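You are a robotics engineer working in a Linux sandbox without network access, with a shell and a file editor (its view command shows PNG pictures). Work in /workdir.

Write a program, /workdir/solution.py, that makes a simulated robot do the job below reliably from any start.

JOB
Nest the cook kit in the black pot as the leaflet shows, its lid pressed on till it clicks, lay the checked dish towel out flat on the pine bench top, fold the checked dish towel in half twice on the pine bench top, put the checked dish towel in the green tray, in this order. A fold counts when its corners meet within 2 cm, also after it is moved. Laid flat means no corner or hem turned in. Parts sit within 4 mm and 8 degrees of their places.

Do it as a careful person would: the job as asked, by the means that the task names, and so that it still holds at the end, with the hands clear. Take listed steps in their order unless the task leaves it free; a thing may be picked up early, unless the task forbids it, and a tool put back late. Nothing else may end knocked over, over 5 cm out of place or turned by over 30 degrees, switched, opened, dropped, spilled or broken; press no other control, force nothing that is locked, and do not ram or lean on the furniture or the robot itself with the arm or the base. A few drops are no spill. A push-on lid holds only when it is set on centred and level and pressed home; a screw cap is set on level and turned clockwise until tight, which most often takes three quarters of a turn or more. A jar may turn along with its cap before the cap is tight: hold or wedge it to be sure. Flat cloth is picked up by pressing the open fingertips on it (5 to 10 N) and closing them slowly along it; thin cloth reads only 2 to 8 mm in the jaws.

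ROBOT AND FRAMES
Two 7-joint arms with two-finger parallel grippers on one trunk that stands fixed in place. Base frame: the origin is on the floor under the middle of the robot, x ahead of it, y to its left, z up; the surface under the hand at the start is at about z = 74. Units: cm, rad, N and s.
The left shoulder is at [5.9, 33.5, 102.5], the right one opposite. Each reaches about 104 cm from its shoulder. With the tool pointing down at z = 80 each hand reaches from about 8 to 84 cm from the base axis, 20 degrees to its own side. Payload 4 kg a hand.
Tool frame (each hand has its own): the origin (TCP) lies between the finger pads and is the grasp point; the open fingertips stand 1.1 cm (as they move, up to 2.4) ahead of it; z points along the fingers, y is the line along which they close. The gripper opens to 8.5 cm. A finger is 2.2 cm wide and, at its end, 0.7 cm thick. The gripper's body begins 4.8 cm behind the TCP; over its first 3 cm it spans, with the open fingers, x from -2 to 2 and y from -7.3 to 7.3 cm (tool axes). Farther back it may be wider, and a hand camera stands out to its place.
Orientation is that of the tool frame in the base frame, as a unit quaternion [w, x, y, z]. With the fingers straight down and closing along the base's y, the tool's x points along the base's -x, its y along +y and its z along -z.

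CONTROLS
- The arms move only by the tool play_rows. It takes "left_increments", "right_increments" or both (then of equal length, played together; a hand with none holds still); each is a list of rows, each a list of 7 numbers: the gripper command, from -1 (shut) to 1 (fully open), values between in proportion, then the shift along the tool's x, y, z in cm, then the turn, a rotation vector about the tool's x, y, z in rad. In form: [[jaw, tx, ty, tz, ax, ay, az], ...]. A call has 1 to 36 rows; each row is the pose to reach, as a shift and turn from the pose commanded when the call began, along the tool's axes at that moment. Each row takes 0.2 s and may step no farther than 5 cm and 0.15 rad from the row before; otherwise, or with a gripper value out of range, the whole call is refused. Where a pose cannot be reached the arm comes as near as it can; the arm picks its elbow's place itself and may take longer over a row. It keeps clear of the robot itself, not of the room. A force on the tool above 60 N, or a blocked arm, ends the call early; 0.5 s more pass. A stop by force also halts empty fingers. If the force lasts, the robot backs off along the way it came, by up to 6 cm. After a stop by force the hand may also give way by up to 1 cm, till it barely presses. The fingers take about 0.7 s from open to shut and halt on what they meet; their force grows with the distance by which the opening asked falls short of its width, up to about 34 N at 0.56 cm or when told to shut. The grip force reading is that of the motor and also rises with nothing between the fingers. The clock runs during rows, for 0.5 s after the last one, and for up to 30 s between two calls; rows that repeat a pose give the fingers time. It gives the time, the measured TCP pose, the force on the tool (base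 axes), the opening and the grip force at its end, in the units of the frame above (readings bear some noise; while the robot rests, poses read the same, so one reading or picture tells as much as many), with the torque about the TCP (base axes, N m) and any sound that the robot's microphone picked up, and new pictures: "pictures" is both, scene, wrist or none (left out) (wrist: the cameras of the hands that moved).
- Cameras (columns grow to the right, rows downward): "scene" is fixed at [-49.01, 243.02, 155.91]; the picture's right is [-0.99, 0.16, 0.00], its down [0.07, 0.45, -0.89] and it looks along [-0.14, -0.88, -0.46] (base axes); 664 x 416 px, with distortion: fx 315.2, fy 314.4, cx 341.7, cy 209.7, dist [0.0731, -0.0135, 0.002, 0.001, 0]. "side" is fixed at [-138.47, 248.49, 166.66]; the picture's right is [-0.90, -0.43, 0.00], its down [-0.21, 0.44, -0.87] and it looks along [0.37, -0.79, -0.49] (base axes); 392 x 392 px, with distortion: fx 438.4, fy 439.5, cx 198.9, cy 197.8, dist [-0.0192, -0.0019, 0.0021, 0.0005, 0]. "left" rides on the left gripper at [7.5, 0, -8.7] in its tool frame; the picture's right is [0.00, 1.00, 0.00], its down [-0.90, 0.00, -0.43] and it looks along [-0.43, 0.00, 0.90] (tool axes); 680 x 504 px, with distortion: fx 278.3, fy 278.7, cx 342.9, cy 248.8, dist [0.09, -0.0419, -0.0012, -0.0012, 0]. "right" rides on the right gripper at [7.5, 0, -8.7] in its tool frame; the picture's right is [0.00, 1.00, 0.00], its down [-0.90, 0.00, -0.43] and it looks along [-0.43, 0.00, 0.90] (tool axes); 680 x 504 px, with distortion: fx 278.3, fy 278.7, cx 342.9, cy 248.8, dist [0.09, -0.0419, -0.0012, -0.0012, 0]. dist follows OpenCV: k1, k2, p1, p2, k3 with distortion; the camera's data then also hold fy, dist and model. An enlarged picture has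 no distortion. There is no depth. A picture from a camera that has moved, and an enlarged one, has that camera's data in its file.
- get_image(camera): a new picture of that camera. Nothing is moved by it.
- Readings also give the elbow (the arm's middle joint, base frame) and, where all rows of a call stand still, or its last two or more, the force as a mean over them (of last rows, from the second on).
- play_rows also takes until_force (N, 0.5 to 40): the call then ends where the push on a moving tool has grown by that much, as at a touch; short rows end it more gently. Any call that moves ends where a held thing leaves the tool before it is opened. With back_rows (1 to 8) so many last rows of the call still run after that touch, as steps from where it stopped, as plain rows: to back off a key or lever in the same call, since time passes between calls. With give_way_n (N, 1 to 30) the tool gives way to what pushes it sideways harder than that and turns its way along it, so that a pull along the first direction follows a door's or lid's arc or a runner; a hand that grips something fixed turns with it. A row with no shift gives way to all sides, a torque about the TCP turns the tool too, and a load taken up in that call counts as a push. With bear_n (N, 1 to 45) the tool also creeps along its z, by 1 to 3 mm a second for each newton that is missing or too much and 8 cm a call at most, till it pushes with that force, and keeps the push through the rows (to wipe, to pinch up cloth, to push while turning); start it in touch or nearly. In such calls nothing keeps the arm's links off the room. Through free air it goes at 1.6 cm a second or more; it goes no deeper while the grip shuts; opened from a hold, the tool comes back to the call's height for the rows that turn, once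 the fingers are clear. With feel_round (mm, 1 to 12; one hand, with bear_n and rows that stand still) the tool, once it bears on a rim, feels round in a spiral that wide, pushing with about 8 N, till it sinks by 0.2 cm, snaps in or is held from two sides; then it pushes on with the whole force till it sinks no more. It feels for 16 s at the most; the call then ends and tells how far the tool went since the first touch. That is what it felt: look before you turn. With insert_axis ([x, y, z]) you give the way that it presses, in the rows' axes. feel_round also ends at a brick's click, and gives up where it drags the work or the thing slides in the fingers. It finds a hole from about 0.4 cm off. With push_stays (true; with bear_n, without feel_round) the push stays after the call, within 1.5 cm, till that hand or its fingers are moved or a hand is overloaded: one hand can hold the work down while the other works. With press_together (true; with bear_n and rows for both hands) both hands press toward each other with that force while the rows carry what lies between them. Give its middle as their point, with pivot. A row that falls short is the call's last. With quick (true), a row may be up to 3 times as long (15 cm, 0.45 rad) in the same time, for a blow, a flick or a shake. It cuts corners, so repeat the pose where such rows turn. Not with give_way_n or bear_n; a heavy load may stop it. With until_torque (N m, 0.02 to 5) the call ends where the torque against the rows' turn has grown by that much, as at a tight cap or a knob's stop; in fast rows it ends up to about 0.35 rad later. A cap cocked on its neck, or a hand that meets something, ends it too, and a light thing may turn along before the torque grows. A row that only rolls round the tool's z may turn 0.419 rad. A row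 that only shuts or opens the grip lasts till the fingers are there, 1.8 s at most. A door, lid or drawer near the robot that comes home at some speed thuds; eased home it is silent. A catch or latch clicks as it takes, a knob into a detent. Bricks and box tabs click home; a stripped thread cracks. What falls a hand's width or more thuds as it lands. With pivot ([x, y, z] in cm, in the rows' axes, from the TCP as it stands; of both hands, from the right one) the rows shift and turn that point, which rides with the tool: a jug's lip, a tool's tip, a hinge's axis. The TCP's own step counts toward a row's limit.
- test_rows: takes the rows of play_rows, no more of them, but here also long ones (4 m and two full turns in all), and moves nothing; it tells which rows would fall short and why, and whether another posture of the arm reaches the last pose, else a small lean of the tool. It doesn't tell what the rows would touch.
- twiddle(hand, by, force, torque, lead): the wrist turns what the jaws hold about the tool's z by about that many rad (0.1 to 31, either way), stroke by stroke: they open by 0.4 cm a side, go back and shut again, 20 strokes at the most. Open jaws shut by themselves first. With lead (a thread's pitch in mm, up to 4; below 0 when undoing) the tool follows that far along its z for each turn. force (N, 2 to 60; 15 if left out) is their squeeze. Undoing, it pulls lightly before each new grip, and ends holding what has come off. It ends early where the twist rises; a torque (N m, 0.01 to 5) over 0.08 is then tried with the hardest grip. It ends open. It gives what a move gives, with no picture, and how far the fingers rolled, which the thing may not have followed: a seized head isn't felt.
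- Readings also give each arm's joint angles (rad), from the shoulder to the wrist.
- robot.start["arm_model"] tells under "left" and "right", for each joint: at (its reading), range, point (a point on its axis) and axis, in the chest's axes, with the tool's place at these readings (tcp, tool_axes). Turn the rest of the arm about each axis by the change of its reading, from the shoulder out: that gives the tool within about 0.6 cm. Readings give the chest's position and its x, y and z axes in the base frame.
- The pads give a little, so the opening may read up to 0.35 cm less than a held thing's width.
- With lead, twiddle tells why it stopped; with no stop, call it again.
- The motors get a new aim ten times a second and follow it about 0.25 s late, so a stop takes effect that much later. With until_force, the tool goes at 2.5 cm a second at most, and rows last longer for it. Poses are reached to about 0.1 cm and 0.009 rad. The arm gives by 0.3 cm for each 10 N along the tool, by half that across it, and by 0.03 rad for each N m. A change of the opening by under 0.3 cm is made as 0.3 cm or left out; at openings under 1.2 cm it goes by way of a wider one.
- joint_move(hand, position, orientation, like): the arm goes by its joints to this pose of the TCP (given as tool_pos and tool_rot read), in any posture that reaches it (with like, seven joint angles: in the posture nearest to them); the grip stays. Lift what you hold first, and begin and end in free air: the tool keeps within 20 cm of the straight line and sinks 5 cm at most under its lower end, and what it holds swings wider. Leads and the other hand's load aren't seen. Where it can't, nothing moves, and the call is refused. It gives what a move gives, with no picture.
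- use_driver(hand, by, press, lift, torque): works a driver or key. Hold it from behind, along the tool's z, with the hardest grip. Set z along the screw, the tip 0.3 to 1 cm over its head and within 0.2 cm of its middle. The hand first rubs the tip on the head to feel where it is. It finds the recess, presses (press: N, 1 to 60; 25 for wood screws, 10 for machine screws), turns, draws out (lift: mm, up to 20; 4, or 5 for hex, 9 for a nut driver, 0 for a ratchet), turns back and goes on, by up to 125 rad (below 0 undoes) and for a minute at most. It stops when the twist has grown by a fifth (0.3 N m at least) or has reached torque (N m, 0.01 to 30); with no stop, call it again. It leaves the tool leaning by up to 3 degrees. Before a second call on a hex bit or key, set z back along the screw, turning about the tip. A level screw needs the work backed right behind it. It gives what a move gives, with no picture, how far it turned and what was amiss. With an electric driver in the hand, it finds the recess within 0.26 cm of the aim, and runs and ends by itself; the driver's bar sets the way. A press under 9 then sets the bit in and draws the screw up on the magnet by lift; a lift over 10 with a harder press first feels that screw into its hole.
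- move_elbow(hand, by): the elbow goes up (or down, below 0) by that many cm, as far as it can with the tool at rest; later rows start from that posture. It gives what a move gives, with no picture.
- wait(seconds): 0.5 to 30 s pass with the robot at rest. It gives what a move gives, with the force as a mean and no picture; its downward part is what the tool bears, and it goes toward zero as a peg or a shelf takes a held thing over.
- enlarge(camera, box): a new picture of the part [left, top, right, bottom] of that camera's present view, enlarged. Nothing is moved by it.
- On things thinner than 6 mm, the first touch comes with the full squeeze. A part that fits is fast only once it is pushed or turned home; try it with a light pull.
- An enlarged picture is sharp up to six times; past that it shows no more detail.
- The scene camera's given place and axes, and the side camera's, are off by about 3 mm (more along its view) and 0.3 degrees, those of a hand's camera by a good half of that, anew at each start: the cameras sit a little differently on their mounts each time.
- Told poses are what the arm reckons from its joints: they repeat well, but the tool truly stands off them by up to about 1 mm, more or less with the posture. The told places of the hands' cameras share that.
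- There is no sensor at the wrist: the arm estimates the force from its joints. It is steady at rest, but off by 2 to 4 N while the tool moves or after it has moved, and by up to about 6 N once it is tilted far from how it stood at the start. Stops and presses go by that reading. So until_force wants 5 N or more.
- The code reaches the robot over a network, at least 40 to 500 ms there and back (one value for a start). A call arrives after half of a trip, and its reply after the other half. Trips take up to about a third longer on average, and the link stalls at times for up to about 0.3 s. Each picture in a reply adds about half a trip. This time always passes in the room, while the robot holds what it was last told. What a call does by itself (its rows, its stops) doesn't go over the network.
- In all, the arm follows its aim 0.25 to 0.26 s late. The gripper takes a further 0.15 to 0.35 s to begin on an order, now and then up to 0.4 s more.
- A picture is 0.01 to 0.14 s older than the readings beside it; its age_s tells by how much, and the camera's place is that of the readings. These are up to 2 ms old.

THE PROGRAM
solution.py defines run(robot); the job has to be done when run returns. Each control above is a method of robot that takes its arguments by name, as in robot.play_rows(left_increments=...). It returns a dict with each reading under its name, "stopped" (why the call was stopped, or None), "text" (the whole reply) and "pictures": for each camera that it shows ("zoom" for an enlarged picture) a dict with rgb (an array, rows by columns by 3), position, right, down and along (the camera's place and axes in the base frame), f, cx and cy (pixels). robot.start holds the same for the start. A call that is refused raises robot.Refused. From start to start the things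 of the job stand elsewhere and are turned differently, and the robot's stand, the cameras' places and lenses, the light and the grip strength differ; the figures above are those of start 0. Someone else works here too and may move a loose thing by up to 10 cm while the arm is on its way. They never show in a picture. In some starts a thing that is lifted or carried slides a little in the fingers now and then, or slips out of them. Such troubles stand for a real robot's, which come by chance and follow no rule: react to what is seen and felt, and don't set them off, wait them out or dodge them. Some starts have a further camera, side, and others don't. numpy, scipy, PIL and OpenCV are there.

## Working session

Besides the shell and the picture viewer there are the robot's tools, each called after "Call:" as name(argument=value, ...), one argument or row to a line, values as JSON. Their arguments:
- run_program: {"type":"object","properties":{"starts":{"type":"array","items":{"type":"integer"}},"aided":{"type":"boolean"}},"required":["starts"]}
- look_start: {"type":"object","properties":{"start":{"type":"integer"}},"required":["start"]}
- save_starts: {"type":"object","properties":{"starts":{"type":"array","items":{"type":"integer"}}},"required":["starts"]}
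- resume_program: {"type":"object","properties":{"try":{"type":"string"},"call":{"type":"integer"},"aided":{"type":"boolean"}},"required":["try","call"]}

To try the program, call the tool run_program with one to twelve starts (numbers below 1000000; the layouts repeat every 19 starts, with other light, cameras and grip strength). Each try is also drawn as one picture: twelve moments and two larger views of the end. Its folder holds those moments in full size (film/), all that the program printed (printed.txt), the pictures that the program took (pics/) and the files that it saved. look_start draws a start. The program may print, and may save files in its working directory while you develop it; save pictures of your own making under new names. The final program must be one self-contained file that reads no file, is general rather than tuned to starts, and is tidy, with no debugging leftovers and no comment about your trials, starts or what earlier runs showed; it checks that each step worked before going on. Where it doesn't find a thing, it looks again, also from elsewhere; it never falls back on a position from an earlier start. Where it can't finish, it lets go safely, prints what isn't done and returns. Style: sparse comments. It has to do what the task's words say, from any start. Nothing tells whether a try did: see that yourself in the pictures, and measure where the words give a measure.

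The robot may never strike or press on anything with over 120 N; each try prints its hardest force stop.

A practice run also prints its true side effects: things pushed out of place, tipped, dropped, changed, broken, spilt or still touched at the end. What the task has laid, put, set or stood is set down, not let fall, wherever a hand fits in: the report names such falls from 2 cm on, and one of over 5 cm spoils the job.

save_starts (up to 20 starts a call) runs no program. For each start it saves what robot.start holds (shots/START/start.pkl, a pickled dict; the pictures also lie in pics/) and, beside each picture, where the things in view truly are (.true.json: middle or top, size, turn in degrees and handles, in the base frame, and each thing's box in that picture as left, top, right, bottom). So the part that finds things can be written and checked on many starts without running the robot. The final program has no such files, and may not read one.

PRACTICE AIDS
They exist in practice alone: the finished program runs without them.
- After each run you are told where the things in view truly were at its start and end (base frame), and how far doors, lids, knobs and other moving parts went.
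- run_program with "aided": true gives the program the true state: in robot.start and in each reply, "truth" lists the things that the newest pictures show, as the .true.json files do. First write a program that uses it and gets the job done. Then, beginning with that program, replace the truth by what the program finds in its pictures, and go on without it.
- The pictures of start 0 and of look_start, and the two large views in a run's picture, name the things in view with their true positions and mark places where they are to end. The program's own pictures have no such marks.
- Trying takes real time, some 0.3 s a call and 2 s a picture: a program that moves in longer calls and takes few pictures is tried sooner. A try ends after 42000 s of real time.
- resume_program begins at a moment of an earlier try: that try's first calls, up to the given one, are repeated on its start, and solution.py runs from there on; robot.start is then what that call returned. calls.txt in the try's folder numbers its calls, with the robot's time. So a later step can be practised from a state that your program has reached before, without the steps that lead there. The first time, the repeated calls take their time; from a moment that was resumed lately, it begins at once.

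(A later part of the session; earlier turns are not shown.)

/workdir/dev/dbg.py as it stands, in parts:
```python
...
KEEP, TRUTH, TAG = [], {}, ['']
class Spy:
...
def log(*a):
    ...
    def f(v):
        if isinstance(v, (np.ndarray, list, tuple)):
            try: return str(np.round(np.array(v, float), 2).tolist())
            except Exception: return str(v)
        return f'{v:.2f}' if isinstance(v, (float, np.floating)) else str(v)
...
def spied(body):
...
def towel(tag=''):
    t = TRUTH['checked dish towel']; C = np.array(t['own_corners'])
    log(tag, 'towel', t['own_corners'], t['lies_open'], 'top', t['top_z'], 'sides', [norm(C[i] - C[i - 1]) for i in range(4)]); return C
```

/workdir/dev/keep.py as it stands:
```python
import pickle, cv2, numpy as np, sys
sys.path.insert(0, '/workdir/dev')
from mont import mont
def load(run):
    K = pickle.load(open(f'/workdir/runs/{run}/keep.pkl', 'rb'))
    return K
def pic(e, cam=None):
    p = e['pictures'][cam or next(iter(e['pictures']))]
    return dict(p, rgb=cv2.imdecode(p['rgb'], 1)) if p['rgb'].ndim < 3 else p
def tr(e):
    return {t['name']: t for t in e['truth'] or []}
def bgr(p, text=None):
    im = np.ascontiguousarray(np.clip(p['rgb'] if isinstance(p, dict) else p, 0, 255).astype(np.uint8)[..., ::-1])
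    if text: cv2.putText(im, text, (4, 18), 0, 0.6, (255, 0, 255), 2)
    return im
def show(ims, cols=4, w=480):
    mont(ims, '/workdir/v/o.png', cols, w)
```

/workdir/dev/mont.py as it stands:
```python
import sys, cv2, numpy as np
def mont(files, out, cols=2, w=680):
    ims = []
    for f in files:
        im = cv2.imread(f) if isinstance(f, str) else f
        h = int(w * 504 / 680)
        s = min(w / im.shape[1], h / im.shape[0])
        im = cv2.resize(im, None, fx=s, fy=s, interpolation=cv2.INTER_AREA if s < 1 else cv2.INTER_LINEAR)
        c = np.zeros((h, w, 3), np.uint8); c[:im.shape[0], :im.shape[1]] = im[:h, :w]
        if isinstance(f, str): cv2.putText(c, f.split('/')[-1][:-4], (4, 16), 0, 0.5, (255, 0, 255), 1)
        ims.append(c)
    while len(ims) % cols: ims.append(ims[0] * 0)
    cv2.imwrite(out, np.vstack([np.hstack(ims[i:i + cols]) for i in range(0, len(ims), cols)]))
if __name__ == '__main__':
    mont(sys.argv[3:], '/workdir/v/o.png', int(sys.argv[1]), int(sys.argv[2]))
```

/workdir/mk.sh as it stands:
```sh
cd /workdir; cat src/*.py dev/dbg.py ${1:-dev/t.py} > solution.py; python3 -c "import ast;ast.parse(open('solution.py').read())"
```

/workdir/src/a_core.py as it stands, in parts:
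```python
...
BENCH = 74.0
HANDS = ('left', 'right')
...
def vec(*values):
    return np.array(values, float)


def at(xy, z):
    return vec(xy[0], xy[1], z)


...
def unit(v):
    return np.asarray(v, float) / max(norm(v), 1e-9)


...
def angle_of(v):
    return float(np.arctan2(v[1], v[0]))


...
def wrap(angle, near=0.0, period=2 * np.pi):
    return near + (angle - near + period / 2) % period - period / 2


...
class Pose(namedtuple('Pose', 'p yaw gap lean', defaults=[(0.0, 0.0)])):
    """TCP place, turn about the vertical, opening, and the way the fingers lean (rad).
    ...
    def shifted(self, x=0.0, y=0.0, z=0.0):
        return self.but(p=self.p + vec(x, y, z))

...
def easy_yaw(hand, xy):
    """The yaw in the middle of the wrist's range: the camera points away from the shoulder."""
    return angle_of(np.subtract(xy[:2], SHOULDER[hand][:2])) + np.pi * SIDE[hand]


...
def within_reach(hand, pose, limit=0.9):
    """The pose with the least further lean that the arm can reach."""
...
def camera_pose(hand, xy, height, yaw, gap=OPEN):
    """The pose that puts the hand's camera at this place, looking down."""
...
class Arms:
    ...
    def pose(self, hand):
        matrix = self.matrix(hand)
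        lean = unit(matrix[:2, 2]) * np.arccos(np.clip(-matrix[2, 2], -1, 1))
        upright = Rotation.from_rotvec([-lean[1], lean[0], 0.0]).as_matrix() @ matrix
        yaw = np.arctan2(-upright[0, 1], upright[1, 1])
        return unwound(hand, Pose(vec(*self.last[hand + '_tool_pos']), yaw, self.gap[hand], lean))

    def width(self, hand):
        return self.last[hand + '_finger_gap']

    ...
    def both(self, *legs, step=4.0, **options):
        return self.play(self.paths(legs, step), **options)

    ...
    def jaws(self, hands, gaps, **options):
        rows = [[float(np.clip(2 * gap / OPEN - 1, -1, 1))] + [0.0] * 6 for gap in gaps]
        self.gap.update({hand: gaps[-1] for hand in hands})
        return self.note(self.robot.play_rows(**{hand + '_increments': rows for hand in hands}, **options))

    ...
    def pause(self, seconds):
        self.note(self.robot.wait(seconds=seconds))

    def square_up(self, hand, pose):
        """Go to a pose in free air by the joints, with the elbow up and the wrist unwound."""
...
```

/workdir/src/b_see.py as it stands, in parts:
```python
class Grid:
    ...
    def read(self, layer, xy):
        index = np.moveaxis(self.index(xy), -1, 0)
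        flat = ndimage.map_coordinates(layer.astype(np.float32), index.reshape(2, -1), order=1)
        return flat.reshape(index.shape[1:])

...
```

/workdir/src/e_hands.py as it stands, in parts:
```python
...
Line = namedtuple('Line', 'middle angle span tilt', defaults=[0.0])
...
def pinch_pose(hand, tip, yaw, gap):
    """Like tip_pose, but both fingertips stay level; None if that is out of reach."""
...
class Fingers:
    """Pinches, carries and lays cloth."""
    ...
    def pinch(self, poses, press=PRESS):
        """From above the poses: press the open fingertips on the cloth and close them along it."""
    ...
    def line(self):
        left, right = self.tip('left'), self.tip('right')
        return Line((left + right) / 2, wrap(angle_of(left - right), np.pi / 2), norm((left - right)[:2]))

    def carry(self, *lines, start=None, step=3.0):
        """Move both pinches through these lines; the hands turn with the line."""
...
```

Call:
resume_program(
  try="010_start0",
  call=53,
  aided=true,
)

```text
start 0: the program ran to its end; ended at 143 s after 5 calls; force stops 0; side effects: none; picture: runs/028_start0/film.png
truly, at the start (base frame, cm): windscreen ring middle [52.5, 23.5, 77.7], turned -90.0 degrees; brass dish middle [31.0, 20.2, 75.9], turned 76.0 degrees; purple can stove middle [41.5, 24.5, 77.2], turned -90.0 degrees; orange flame cover middle [41.3, 7.5, 76.7], turned -90.0 degrees; white fuel measure middle [42.2, 14.9, 75.7], turned 149.0 degrees; billy lid middle [29.2, 8.0, 76.3], turned -14.0 degrees; checked dish towel middle [44.8, -21.9, 76.7], its own corners [[47.0, -34.4, 74.1], [41.2, -24.8, 74.1], [51.6, -10.4, 74.1], [45.3, -27.0, 80.6]], 15% lying open; pine bench top top [61.5, -20.5, 74.0], turned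 90.0 degrees; camp tray top [40.0, -56.0, 74.4], turned -93.0 degrees; black billy pot middle [52.3, 8.8, 78.8], turned -90.0 degrees; cook kit board middle [42.5, 16.0, 75.0], turned -90.0 degrees; cook kit leaflet middle [90.4, -24.8, 87.3], turned -90.0 degrees
truly, at the end (base frame, cm): windscreen ring middle [52.5, 23.5, 77.7], turned -90.0 degrees; brass dish middle [31.0, 20.2, 75.9], turned 76.0 degrees; purple can stove middle [41.5, 24.5, 77.2], turned -90.0 degrees; orange flame cover middle [41.3, 7.5, 76.7], turned -90.0 degrees; white fuel measure middle [42.2, 14.9, 75.7], turned 149.0 degrees; billy lid middle [29.2, 8.1, 76.3], turned -14.0 degrees; checked dish towel middle [49.4, -22.9, 74.3], its own corners [[71.5, -38.9, 74.3], [70.0, -5.6, 75.1], [28.5, -5.7, 74.8], [28.3, -40.4, 74.1]], 93% lying open; pine bench top top [61.5, -20.5, 74.0], turned 90.0 degrees; camp tray top [40.0, -56.0, 74.4], turned -93.0 degrees; black billy pot middle [52.3, 8.8, 78.8], turned -90.0 degrees; cook kit board middle [42.5, 16.0, 75.0], turned -90.0 degrees
AttributeError: 'NoneType' object has no attribute 'shifted'
```

```bash
cd /workdir; R=$(ls runs | tail -1); cat runs/$R/log.txt | cut -c1-220; python3 -c "
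import sys; sys.path.insert(0,'dev')
from keep import *
K=load('$R')
show([bgr(pic(e),e['tag']) for e in K if 'zoom' in e['pictures']],2,800)
"
```

```text
[5 143s p1] before towel [[71.5, -38.9, 74.3], [70.0, -5.6, 75.1], [28.5, -5.7, 74.8], [28.3, -40.4, 74.1]] 0.93 top 76.00 sides [43.23, 33.34, 41.5, 34.71]
[5 143s p1] Traceback (most recent call last):
  File "solution.py", line 868, in run
    body(SPY[0])
    ~~~~^^^^^^^^
  File "solution.py", line 897, in body
    a.both({h: within_reach(h, p.shifted(z=14)) for h, p in poses.items()})
                               ^^^^^^^^^
AttributeError: 'NoneType' object has no attribute 'shifted'
Traceback (most recent call last):
  File "<string>", line 5, in <module>
    show([bgr(pic(e),e['tag']) for e in K if 'zoom' in e['pictures']],2,800)
    ~~~~^^^^^^^^^^^^^^^^^^^^^^^^^^^^^^^^^^^^^^^^^^^^^^^^^^^^^^^^^^^^^^^^^^^^
  File "/workdir/dev/keep.py", line 17, in show
    mont(ims, '/workdir/v/o.png', cols, w)
    ~~~~^^^^^^^^^^^^^^^^^^^^^^^^^^^^^^^^^^
  File "/workdir/dev/mont.py", line 13, in mont
    cv2.imwrite(out, np.vstack([np.hstack(ims[i:i + cols]) for i in range(0, len(ims), cols)]))
                     ~~~~~~~~~^^^^^^^^^^^^^^^^^^^^^^^^^^^^^^^^^^^^^^^^^^^^^^^^^^^^^^^^^^^^^^^^
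ValueError: need at least one array to concatenate
```

View /workdir/v/o.png

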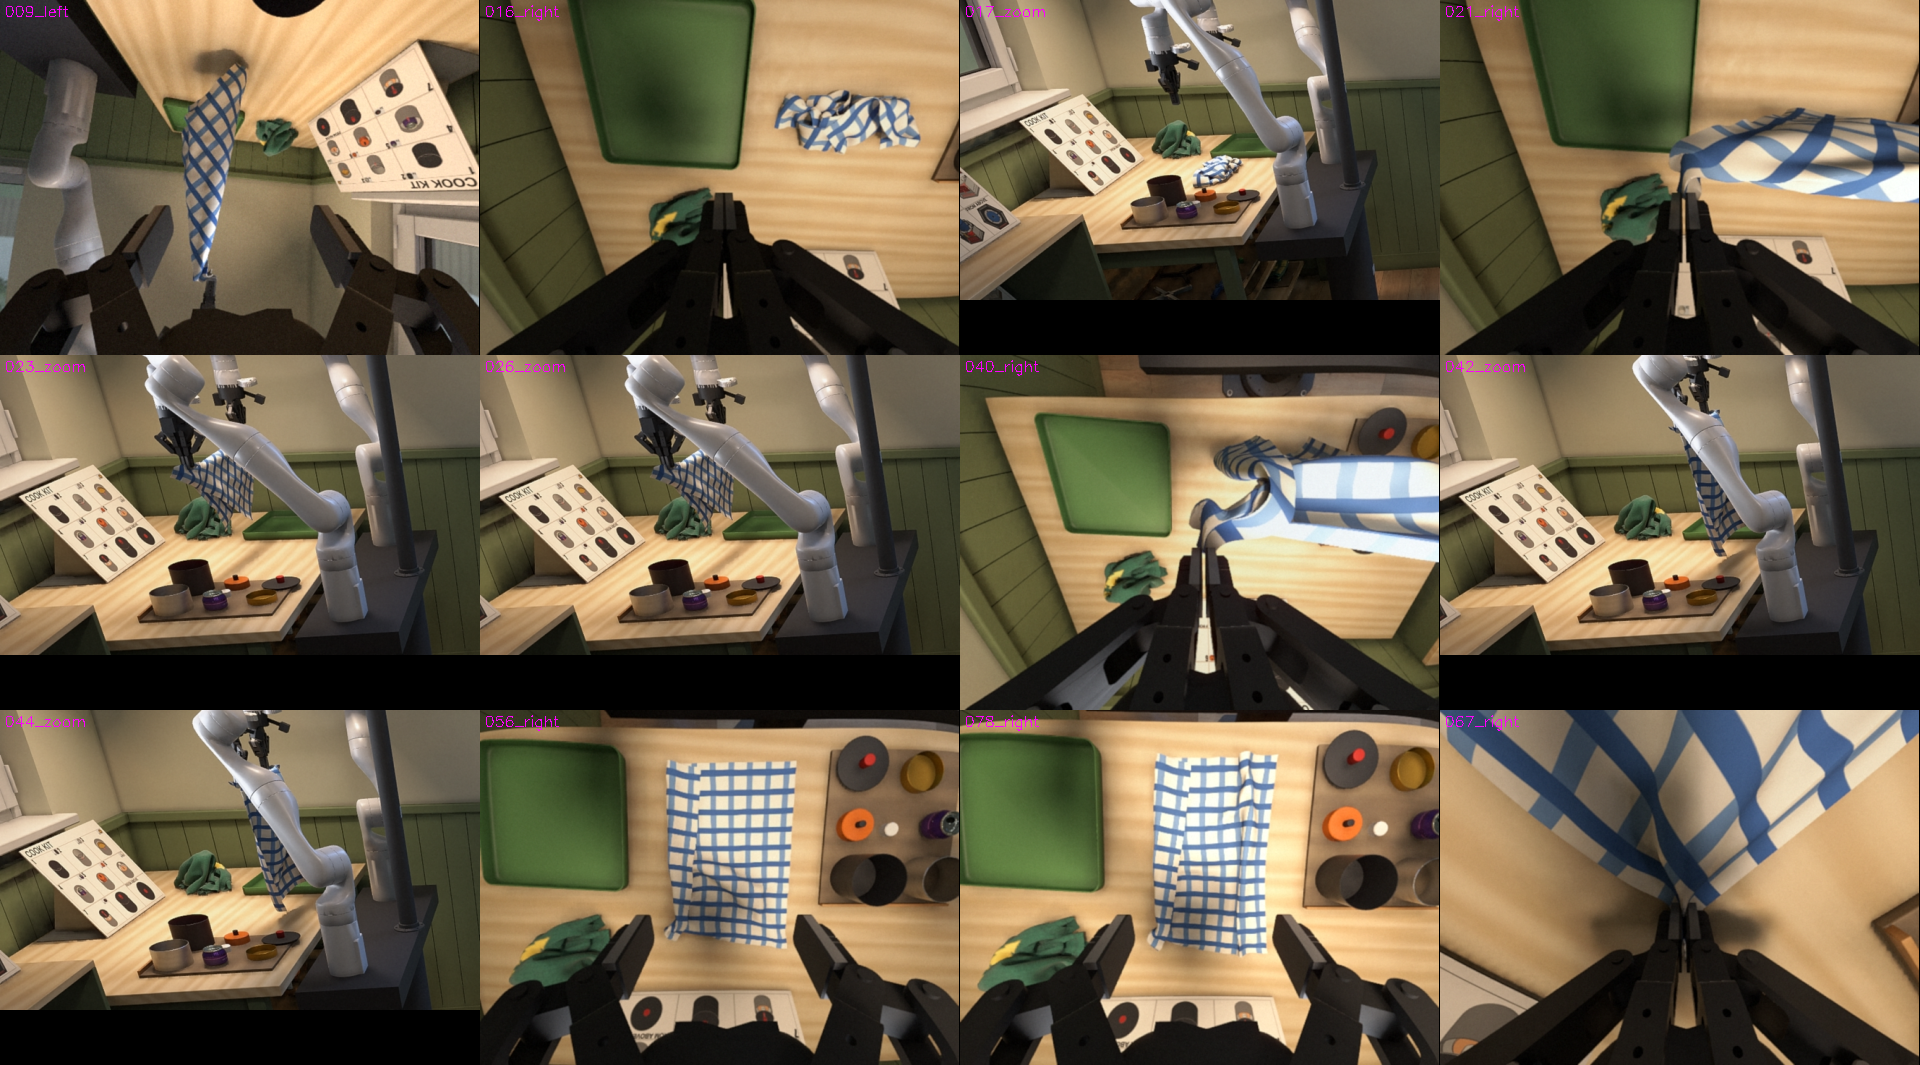

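```bash
cd /workdir; cat > dev/t.py <<'E'

def body(robot):
    a = Arms(robot); a.pause(0.5); f = Fingers(a)
    def look(tag):
        a.both({'left': Pose(vec(45, 20, 108), np.pi, 4.5), 'right': camera_pose('right', (58, -22), 114, np.pi)})
        TAG[0] = tag; a.look('right'); return towel(tag)
    a.square_up('left', Pose(vec(45, 20, 108), np.pi, 4.5)); a.square_up('right', camera_pose('right', (58, -22), 114, np.pi))
    C = look('before')
    for trial in range(2):
        near = sorted(range(4), key=lambda i: C[i][0])[:2]; near.sort(key=lambda i: -C[i][1])
        poses = {}
        for h, i in zip(HANDS, near):
            b = unit(unit(C[i - 1] - C[i]) + unit(C[(i + 1) % 4] - C[i]))[:2]
            poses[h] = pinch_pose(h, at(C[i][:2] + 3.2 * b, BENCH + 0.2), angle_of(b) + np.pi * (h == 'right'), 4.5)
        a.both({h: within_reach(h, p.shifted(z=14)) for h, p in poses.items()})
        f.pinch(poses)
        L = f.line(); log(L.middle, L.angle, L.span)
        span = min(L.span, 30.3)
        hang = Line(vec(68, -21, 118), np.pi / 2, span, -0.4)
        log(f.carry(Line(vec(40, -21, 105), np.pi / 2, span), hang)); a.pause(1.5); a.look('right'); towel('hang')
        tilt = (0.0, -0.4)[trial]
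        log(f.carry(Line(vec(34, -21, 78), np.pi / 2, span, tilt), Line(vec(30, -21, 75), np.pi / 2, span + 0.6, tilt), step=2))
        a.look('right'); towel('laid'); log([a.width(h) for h in HANDS])
        if trial == 0:
            a.jaws(HANDS, [0.0] * 6, bear_n=3); a.jaws(HANDS, list(np.linspace(0, 5.5, 8)), bear_n=3)
        else:
            a.jaws(HANDS, [3.0] * 2)
        a.both({h: a.pose(h).shifted(x=-2, z=8) for h in HANDS}, step=2)
        C = look('free')
        a.look('right', (150, 0, 530, 300))

run = spied(body)
E
sh mk.sh; cat > dev/zooms.py <<'E'
import sys,os; sys.path.insert(0,'/workdir/dev')
from keep import *
R=sorted(os.listdir('/workdir/runs'))[-1]
print(''.join(l[:int(sys.argv[1]) if len(sys.argv)>1 else 200].rstrip()+'\n' for l in open(f'/workdir/runs/{R}/log.txt')))
ims=[bgr(pic(e),e['tag']) for e in load(R) if 'zoom' in e['pictures']]
if ims: show(ims,min(len(ims),4),min(700,1800//min(len(ims),4)))
else: cv2.imwrite('/workdir/v/o.png',np.zeros((20,20,3),np.uint8))
E
```

```text
(no output)
```

Call:
resume_program(
  try="010_start0",
  call=53,
  aided=true,
)

```text
start 0: the program ran to its end; ended at 247 s after 45 calls; force stops 0; side effects: none; picture: runs/029_start0/film.png
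truly, at the start (base frame, cm): windscreen ring middle [52.5, 23.5, 77.7], turned -90.0 degrees; brass dish middle [31.0, 20.2, 75.9], turned 76.0 degrees; purple can stove middle [41.5, 24.5, 77.2], turned -90.0 degrees; orange flame cover middle [41.3, 7.5, 76.7], turned -90.0 degrees; white fuel measure middle [42.2, 14.9, 75.7], turned 149.0 degrees; billy lid middle [29.2, 8.0, 76.3], turned -14.0 degrees; checked dish towel middle [44.8, -21.9, 76.7], its own corners [[47.0, -34.4, 74.1], [41.2, -24.8, 74.1], [51.6, -10.4, 74.1], [45.3, -27.0, 80.6]], 15% lying open; pine bench top top [61.5, -20.5, 74.0], turned 90.0 degrees; camp tray top [40.0, -56.0, 74.4], turned -93.0 degrees; black billy pot middle [52.3, 8.8, 78.8], turned -90.0 degrees; cook kit board middle [42.5, 16.0, 75.0], turned -90.0 degrees; cook kit leaflet middle [90.4, -24.8, 87.3], turned -90.0 degrees
truly, at the end (base frame, cm): windscreen ring middle [52.5, 23.5, 77.7], turned -90.0 degrees; brass dish middle [31.0, 20.2, 75.9], turned 76.0 degrees; purple can stove middle [41.5, 24.5, 77.2], turned -90.0 degrees; orange flame cover middle [41.3, 7.5, 76.7], turned -90.0 degrees; white fuel measure middle [42.2, 14.9, 75.7], turned 149.0 degrees; billy lid middle [29.2, 8.1, 76.3], turned -14.0 degrees; checked dish towel middle [45.5, -16.6, 75.0], its own corners [[65.6, -26.2, 74.4], [60.1, -15.5, 74.5], [32.3, -8.5, 74.1], [30.4, -28.8, 74.1]], 48% lying open; pine bench top top [61.5, -20.5, 74.0], turned 90.0 degrees; camp tray top [40.0, -56.0, 74.4], turned -93.0 degrees; black billy pot middle [52.3, 8.8, 78.8], turned -90.0 degrees; cook kit board middle [42.5, 16.0, 75.0], turned -90.0 degrees
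truly, parts that move: brown kit box right side turns from 90 (shut) to 0 (open) degrees: 0 at the start, 0 to 0 on the way, 0 at the end
```

```bash
cd /workdir; python3 dev/zooms.py
```

```text
[5 143s p1] before towel [[71.5, -38.9, 74.3], [70.0, -5.6, 75.1], [28.5, -5.7, 74.8], [28.3, -40.4, 74.1]] 0.93 top 76.00 sides [43.23, 33.34, 41.5, 34.71]
[12 165s p1]   pinched [[0.4, 5.2], [0.43, 4.0]]
[12 165s p1] [30.57, -23.09, 74.24] 1.57 29.45
[15 176s p1]    !! stopped in row 4 (right hand): the arm was blocked; the commanded pose is now the measured one
[15 176s p1] stopped in row 4 (right hand): the arm was blocked; the commanded pose is now the measured one
[17 178s p2] hang towel [[52.9, -35.0, 74.3], [52.2, -0.5, 74.2], [48.8, -6.0, 110.7], [45.7, -32.1, 107.3]] 0.15 top 110.70 sides [33.9, 34.51, 37.07, 26.5]
[18 183s p2]    !! stopped in row 21 (left hand): the arm was blocked; the commanded pose is now the measured one
[18 183s p2] stopped in row 21 (left hand): the arm was blocked; the commanded pose is now the measured one
[19 183s p3] laid towel [[53.0, -35.1, 74.3], [52.4, -0.6, 75.0], [36.2, -9.5, 80.1], [31.1, -35.8, 76.1]] 0.45 top 80.10 sides [21.98, 34.51, 19.17, 27.09]
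[19 183s p3] [0.23, 0.23]
[24 194s p4] free towel [[52.9, -35.1, 74.3], [52.4, -0.6, 75.0], [32.3, -14.2, 76.2], [27.6, -30.6, 74.1]] 0.48 top 79.50 sides [25.7, 34.51, 24.3, 17.19]
[32 218s p5]   pinched [[0.49, 9.6], [0.4, 4.0]]
[32 218s p5] [32.57, -22.51, 74.39] 1.23 13.20
[34 225s p5] None
[36 227s p6] hang towel [[69.8, -26.7, 78.6], [63.9, -15.8, 77.0], [63.6, -10.0, 104.1], [67.6, -28.5, 115.1]] 0.10 top 119.40 sides [36.61, 12.5, 27.72, 21.89]
[38 235s p6] None
[39 235s p7] laid towel [[65.6, -26.2, 74.4], [60.1, -15.5, 74.5], [32.4, -9.4, 74.1], [30.6, -28.7, 74.1]] 0.47 top 77.30 sides [35.09, 12.03, 28.37, 19.38]
[39 235s p7] [0.36, 0.2]
[44 246s p8] free towel [[65.6, -26.2, 74.4], [60.1, -15.5, 74.5], [32.3, -8.5, 74.1], [30.4, -28.8, 74.1]] 0.48 top 77.00 sides [35.3, 12.03, 28.67, 20.39]
```

View /workdir/v/o.png

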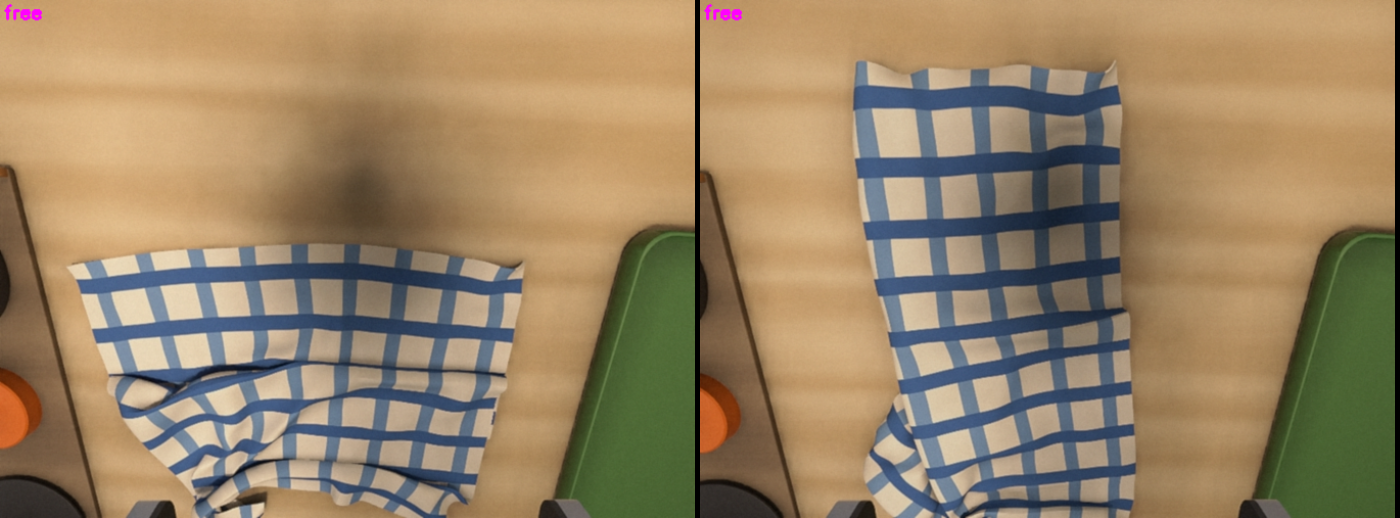

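```bash
cd /workdir; python3 -c "
import sys; sys.path.insert(0,'dev')
from keep import *
K=load('029_start0')
for i in (1,2,3): print({k:v for k,v in K[i]['last'].items() if 'joint' in k or 'elbow' in k or 'pos' in k or 'rot' in k or k.endswith('t_force')})
import pickle
m=pickle.load(open('shots/0/start.pkl','rb'))['arm_model']
for h in m:
    print(h, m[h] if not isinstance(m[h],dict) else {k:v for k,v in m[h].items()})
"
```

```text
{'left_tool_pos': [45.07, 20.02, 107.99], 'left_tool_rot': [-0.001, 1.0, -0.001, -0.002], 'left_force': [-1.0, -0.3, 1.6], 'left_joint angles': [0.204, 0.25, -0.152, 1.463, 0.038, 1.435, -0.354], 'left_elbow': [16.21, 31.41, 143.3], 'right_tool_pos': [50.53, -21.97, 105.33], 'right_tool_rot': [0.0, 1.0, 0.0, 0.004], 'right_force': [-2.1, 1.2, -0.7], 'right_joint angles': [0.304, 0.356, 0.091, 1.395, -0.03, 1.386, -0.213], 'right_elbow': [20.19, -29.09, 141.9], "left joints allow a turn about the tool's z of": [4.363, -2.793], "right joints allow a turn about the tool's z of": [3.665, -4.189], 'chest position': [0.01, -0.0, 102.47]}
{'left_tool_pos': [46.25, -6.98, 110.83], 'left_tool_rot': [0.019, 0.986, 0.157, 0.047], 'left_force': [0.6, -9.2, 2.3], 'left_joint angles': [0.763, 0.579, -0.108, 0.871, 0.119, 1.611, -1.155], 'left_elbow': [23.01, 17.5, 137.69], 'right_tool_pos': [46.89, -31.44, 110.88], 'right_tool_rot': [-0.033, 0.917, 0.391, 0.078], 'right_force': [-3.2, 7.1, -2.8], 'right_joint angles': [0.003, 0.141, 0.079, 1.517, -0.143, 1.377, 0.899], 'right_elbow': [12.01, -33.5, 144.09], 'chest position': [0.01, -0.0, 102.47]}
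{'left_tool_pos': [33.58, -10.2, 80.41], 'left_tool_rot': [0.061, 0.99, 0.129, 0.014], 'left_force': [-0.7, -10.2, 0.9], 'left_joint angles': [0.899, 0.7, -0.127, 1.73, 0.098, 0.595, -1.33], 'left_elbow': [23.3, 12.2, 134.69], 'right_tool_pos': [32.61, -34.84, 79.47], 'right_tool_rot': [-0.012, 0.92, 0.392, 0.005], 'right_force': [-2.3, 7.6, -0.1], 'right_joint angles': [-0.115, 0.438, -0.016, 2.417, -0.065, 0.288, 0.969], 'right_elbow': [23.7, -35.6, 140.61], "left joints allow a turn about the tool's z of": [5.236, -2.618], "right joints allow a turn about the tool's z of": [5.236, -3.491], 'chest position': [-0.0, -0.0, 102.47]}
left {'at': [-0.13998, 0.47927, -0.65799, 1.45805, 0.29636, 1.30516, 2.59984], 'range': [[-3.05433, 3.05433], [-2.19911, 2.19911], [-3.05433, 3.05433], [0.03491, 2.53073], [-3.05433, 3.05433], [-2.04204, 2.04204], [-3.05433, 3.05433]], 'point': [[6.0, 33.0, -12.84], [5.93, 33.53, 0.0], [15.44, 35.52, 18.67], [24.78, 36.32, 37.51], [41.74, 25.41, 32.22], [50.49, 20.13, 29.43], [50.48, 20.11, 12.69]], 'axis': [[0.0, 0.0, -1.0], [-0.1395, 0.9902, 0.0], [0.4567, 0.0643, 0.8873], [0.4269, 0.8592, -0.282], [0.8269, -0.4972, -0.2628], [0.5152, 0.8571, -0.0003], [-0.0004, -0.0001, -1.0]], 'slides': [False, False, False, False, False, False, False], 'tcp': [50.47, 20.11, -1.52], 'tool_axes': [[-1.0, -0.0004, 0.0004], [-0.0004, 1.0, -0.0001], [-0.0004, -0.0001, -1.0]]}
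right {'at': [-0.3283, 0.5695, -1.01212, 1.43588, 0.48276, 1.3994, 2.44782], 'range': [[-3.05433, 3.05433], [-2.19911, 2.19911], [-3.05433, 3.05433], [0.03491, 2.53073], [-3.05433, 3.05433], [-2.04204, 2.04204], [-3.05433, 3.05433]], 'point': [[6.0, -33.0, -12.84], [5.83, -33.51, 0.0], [16.36, -37.77, 17.72], [26.77, -40.96, 35.73], [42.26, -27.38, 32.48], [50.28, -20.7, 30.68], [50.28, -20.68, 13.93]], 'axis': [[0.0, 0.0, 1.0], [0.3224, 0.9466, 0.0], [-0.5104, 0.1739, -0.8422], [-0.5051, 0.732, 0.4572], [-0.7583, -0.6294, 0.1699], [-0.6387, 0.7694, -0.0003], [-0.0008, -0.0002, 1.0]], 'slides': [False, False, False, False, False, False, False], 'tcp': [50.29, -20.67, -0.27], 'tool_axes': [[-1.0, 0.0009, -0.0008], [0.0009, 1.0, 0.0002], [0.0008, 0.0002, -1.0]]}
```

View /workdir/runs/029_start0/film.png

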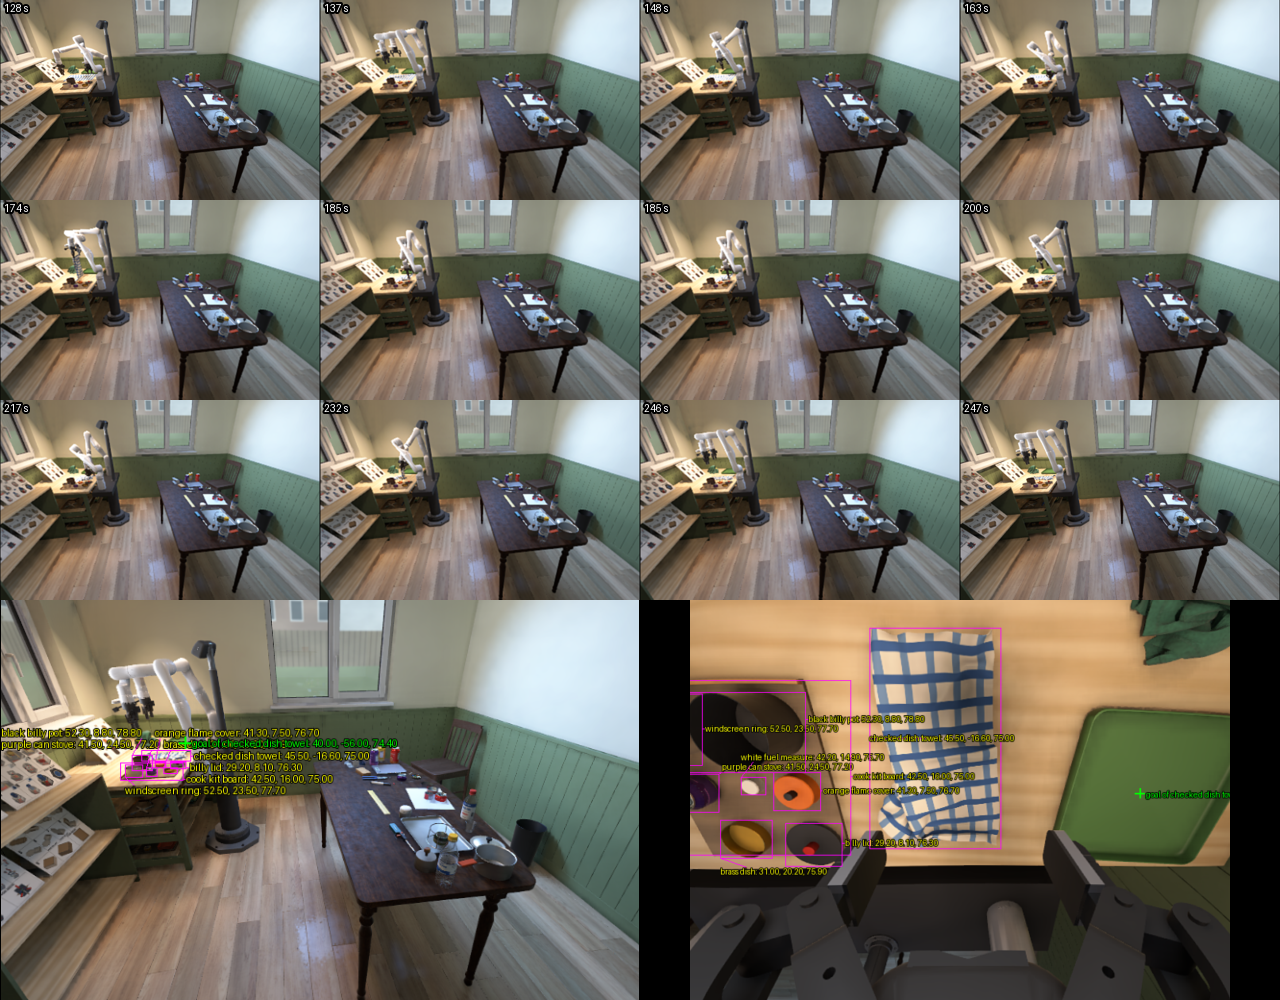

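```bash
cd /workdir; python3 - <<'E'
s=open('dev/t.py').read()
s=s.replace("angle_of(b) + np.pi * (h == 'right')","wrap(angle_of(b), easy_yaw(h, C[i]), np.pi)")
s=s.replace("span = min(L.span, 30.3)","span = L.span - 0.5")
open('dev/t.py','w').write(s)
E
sh mk.sh
```

```text
(no output)
```

Call:
resume_program(
  try="010_start0",
  call=53,
  aided=true,
)

```text
start 0: the program ran to its end; ended at 226 s after 42 calls; force stops 0; side effects: none; picture: runs/030_start0/film.png
truly, at the start (base frame, cm): windscreen ring middle [52.5, 23.5, 77.7], turned -90.0 degrees; brass dish middle [31.0, 20.2, 75.9], turned 76.0 degrees; purple can stove middle [41.5, 24.5, 77.2], turned -90.0 degrees; orange flame cover middle [41.3, 7.5, 76.7], turned -90.0 degrees; white fuel measure middle [42.2, 14.9, 75.7], turned 149.0 degrees; billy lid middle [29.2, 8.0, 76.3], turned -14.0 degrees; checked dish towel middle [44.8, -21.9, 76.7], its own corners [[47.0, -34.4, 74.1], [41.2, -24.8, 74.1], [51.6, -10.4, 74.1], [45.3, -27.0, 80.6]], 15% lying open; pine bench top top [61.5, -20.5, 74.0], turned 90.0 degrees; camp tray top [40.0, -56.0, 74.4], turned -93.0 degrees; black billy pot middle [52.3, 8.8, 78.8], turned -90.0 degrees; cook kit board middle [42.5, 16.0, 75.0], turned -90.0 degrees; cook kit leaflet middle [90.4, -24.8, 87.3], turned -90.0 degrees
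truly, at the end (base frame, cm): windscreen ring middle [52.5, 23.5, 77.7], turned -90.0 degrees; brass dish middle [31.0, 20.2, 75.9], turned 76.0 degrees; purple can stove middle [41.5, 24.5, 77.2], turned -90.0 degrees; orange flame cover middle [41.3, 7.5, 76.7], turned -90.0 degrees; white fuel measure middle [42.2, 14.9, 75.7], turned 149.0 degrees; billy lid middle [29.2, 8.1, 76.3], turned -14.0 degrees; checked dish towel middle [46.8, -21.1, 74.7], its own corners [[63.6, -38.4, 74.4], [60.4, -5.6, 74.5], [27.2, -4.5, 74.3], [26.9, -38.1, 74.1]], 77% lying open; pine bench top top [61.5, -20.5, 74.0], turned 90.0 degrees; camp tray top [40.0, -56.1, 74.4], turned -93.0 degrees; black billy pot middle [52.3, 8.8, 78.8], turned -90.0 degrees; cook kit board middle [42.5, 16.0, 75.0], turned -90.0 degrees
```

```bash
cd /workdir; python3 dev/zooms.py
```

```text
[5 143s p1] before towel [[71.5, -38.9, 74.3], [70.0, -5.6, 75.1], [28.5, -5.7, 74.8], [28.3, -40.4, 74.1]] 0.93 top 76.00 sides [43.23, 33.34, 41.5, 34.71]
[11 157s p1]   pinched [[0.23, 33.4], [0.23, 33.1]]
[11 157s p1] [30.64, -23.14, 74.2] 1.56 29.68
[13 164s p1] None
[15 166s p2] hang towel [[71.1, -39.0, 80.9], [66.8, -5.3, 80.0], [65.4, -5.8, 116.8], [65.4, -37.5, 118.3]] 0.10 top 119.50 sides [37.86, 33.99, 36.83, 31.74]
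[17 174s p2] None
[18 174s p3] laid towel [[64.6, -38.7, 74.3], [60.9, -5.6, 74.5], [27.3, -5.5, 75.4], [27.8, -37.7, 76.3]] 0.78 top 77.30 sides [36.87, 33.31, 33.61, 32.22]
[18 174s p3] [0.23, 0.23]
[23 184s p4] free towel [[64.6, -38.7, 74.3], [60.9, -5.6, 74.5], [26.8, -4.7, 75.1], [27.5, -38.8, 74.1]] 0.81 top 77.20 sides [37.1, 33.31, 34.12, 34.12]
[30 202s p5]   pinched [[0.32, 4.4], [0.23, 34.2]]
[30 202s p5] [29.33, -21.8, 74.24] 1.59 29.24
[32 209s p5] None
[34 211s p6] hang towel [[69.3, -38.1, 80.8], [69.1, -4.3, 81.3], [65.7, -6.0, 116.7], [66.1, -37.7, 118.6]] 0.10 top 120.00 sides [37.94, 33.8, 35.6, 31.76]
[36 219s p6] None
[37 219s p7] laid towel [[63.6, -38.4, 74.4], [60.4, -5.6, 74.5], [27.5, -5.7, 74.2], [28.7, -38.0, 76.2]] 0.71 top 78.10 sides [34.95, 32.96, 32.9, 32.38]
[37 219s p7] [0.32, 0.23]
[41 226s p8] free towel [[63.6, -38.4, 74.4], [60.4, -5.6, 74.5], [27.2, -4.5, 74.3], [26.9, -38.1, 74.1]] 0.77 top 78.00 sides [36.7, 32.96, 33.22, 33.6]
```

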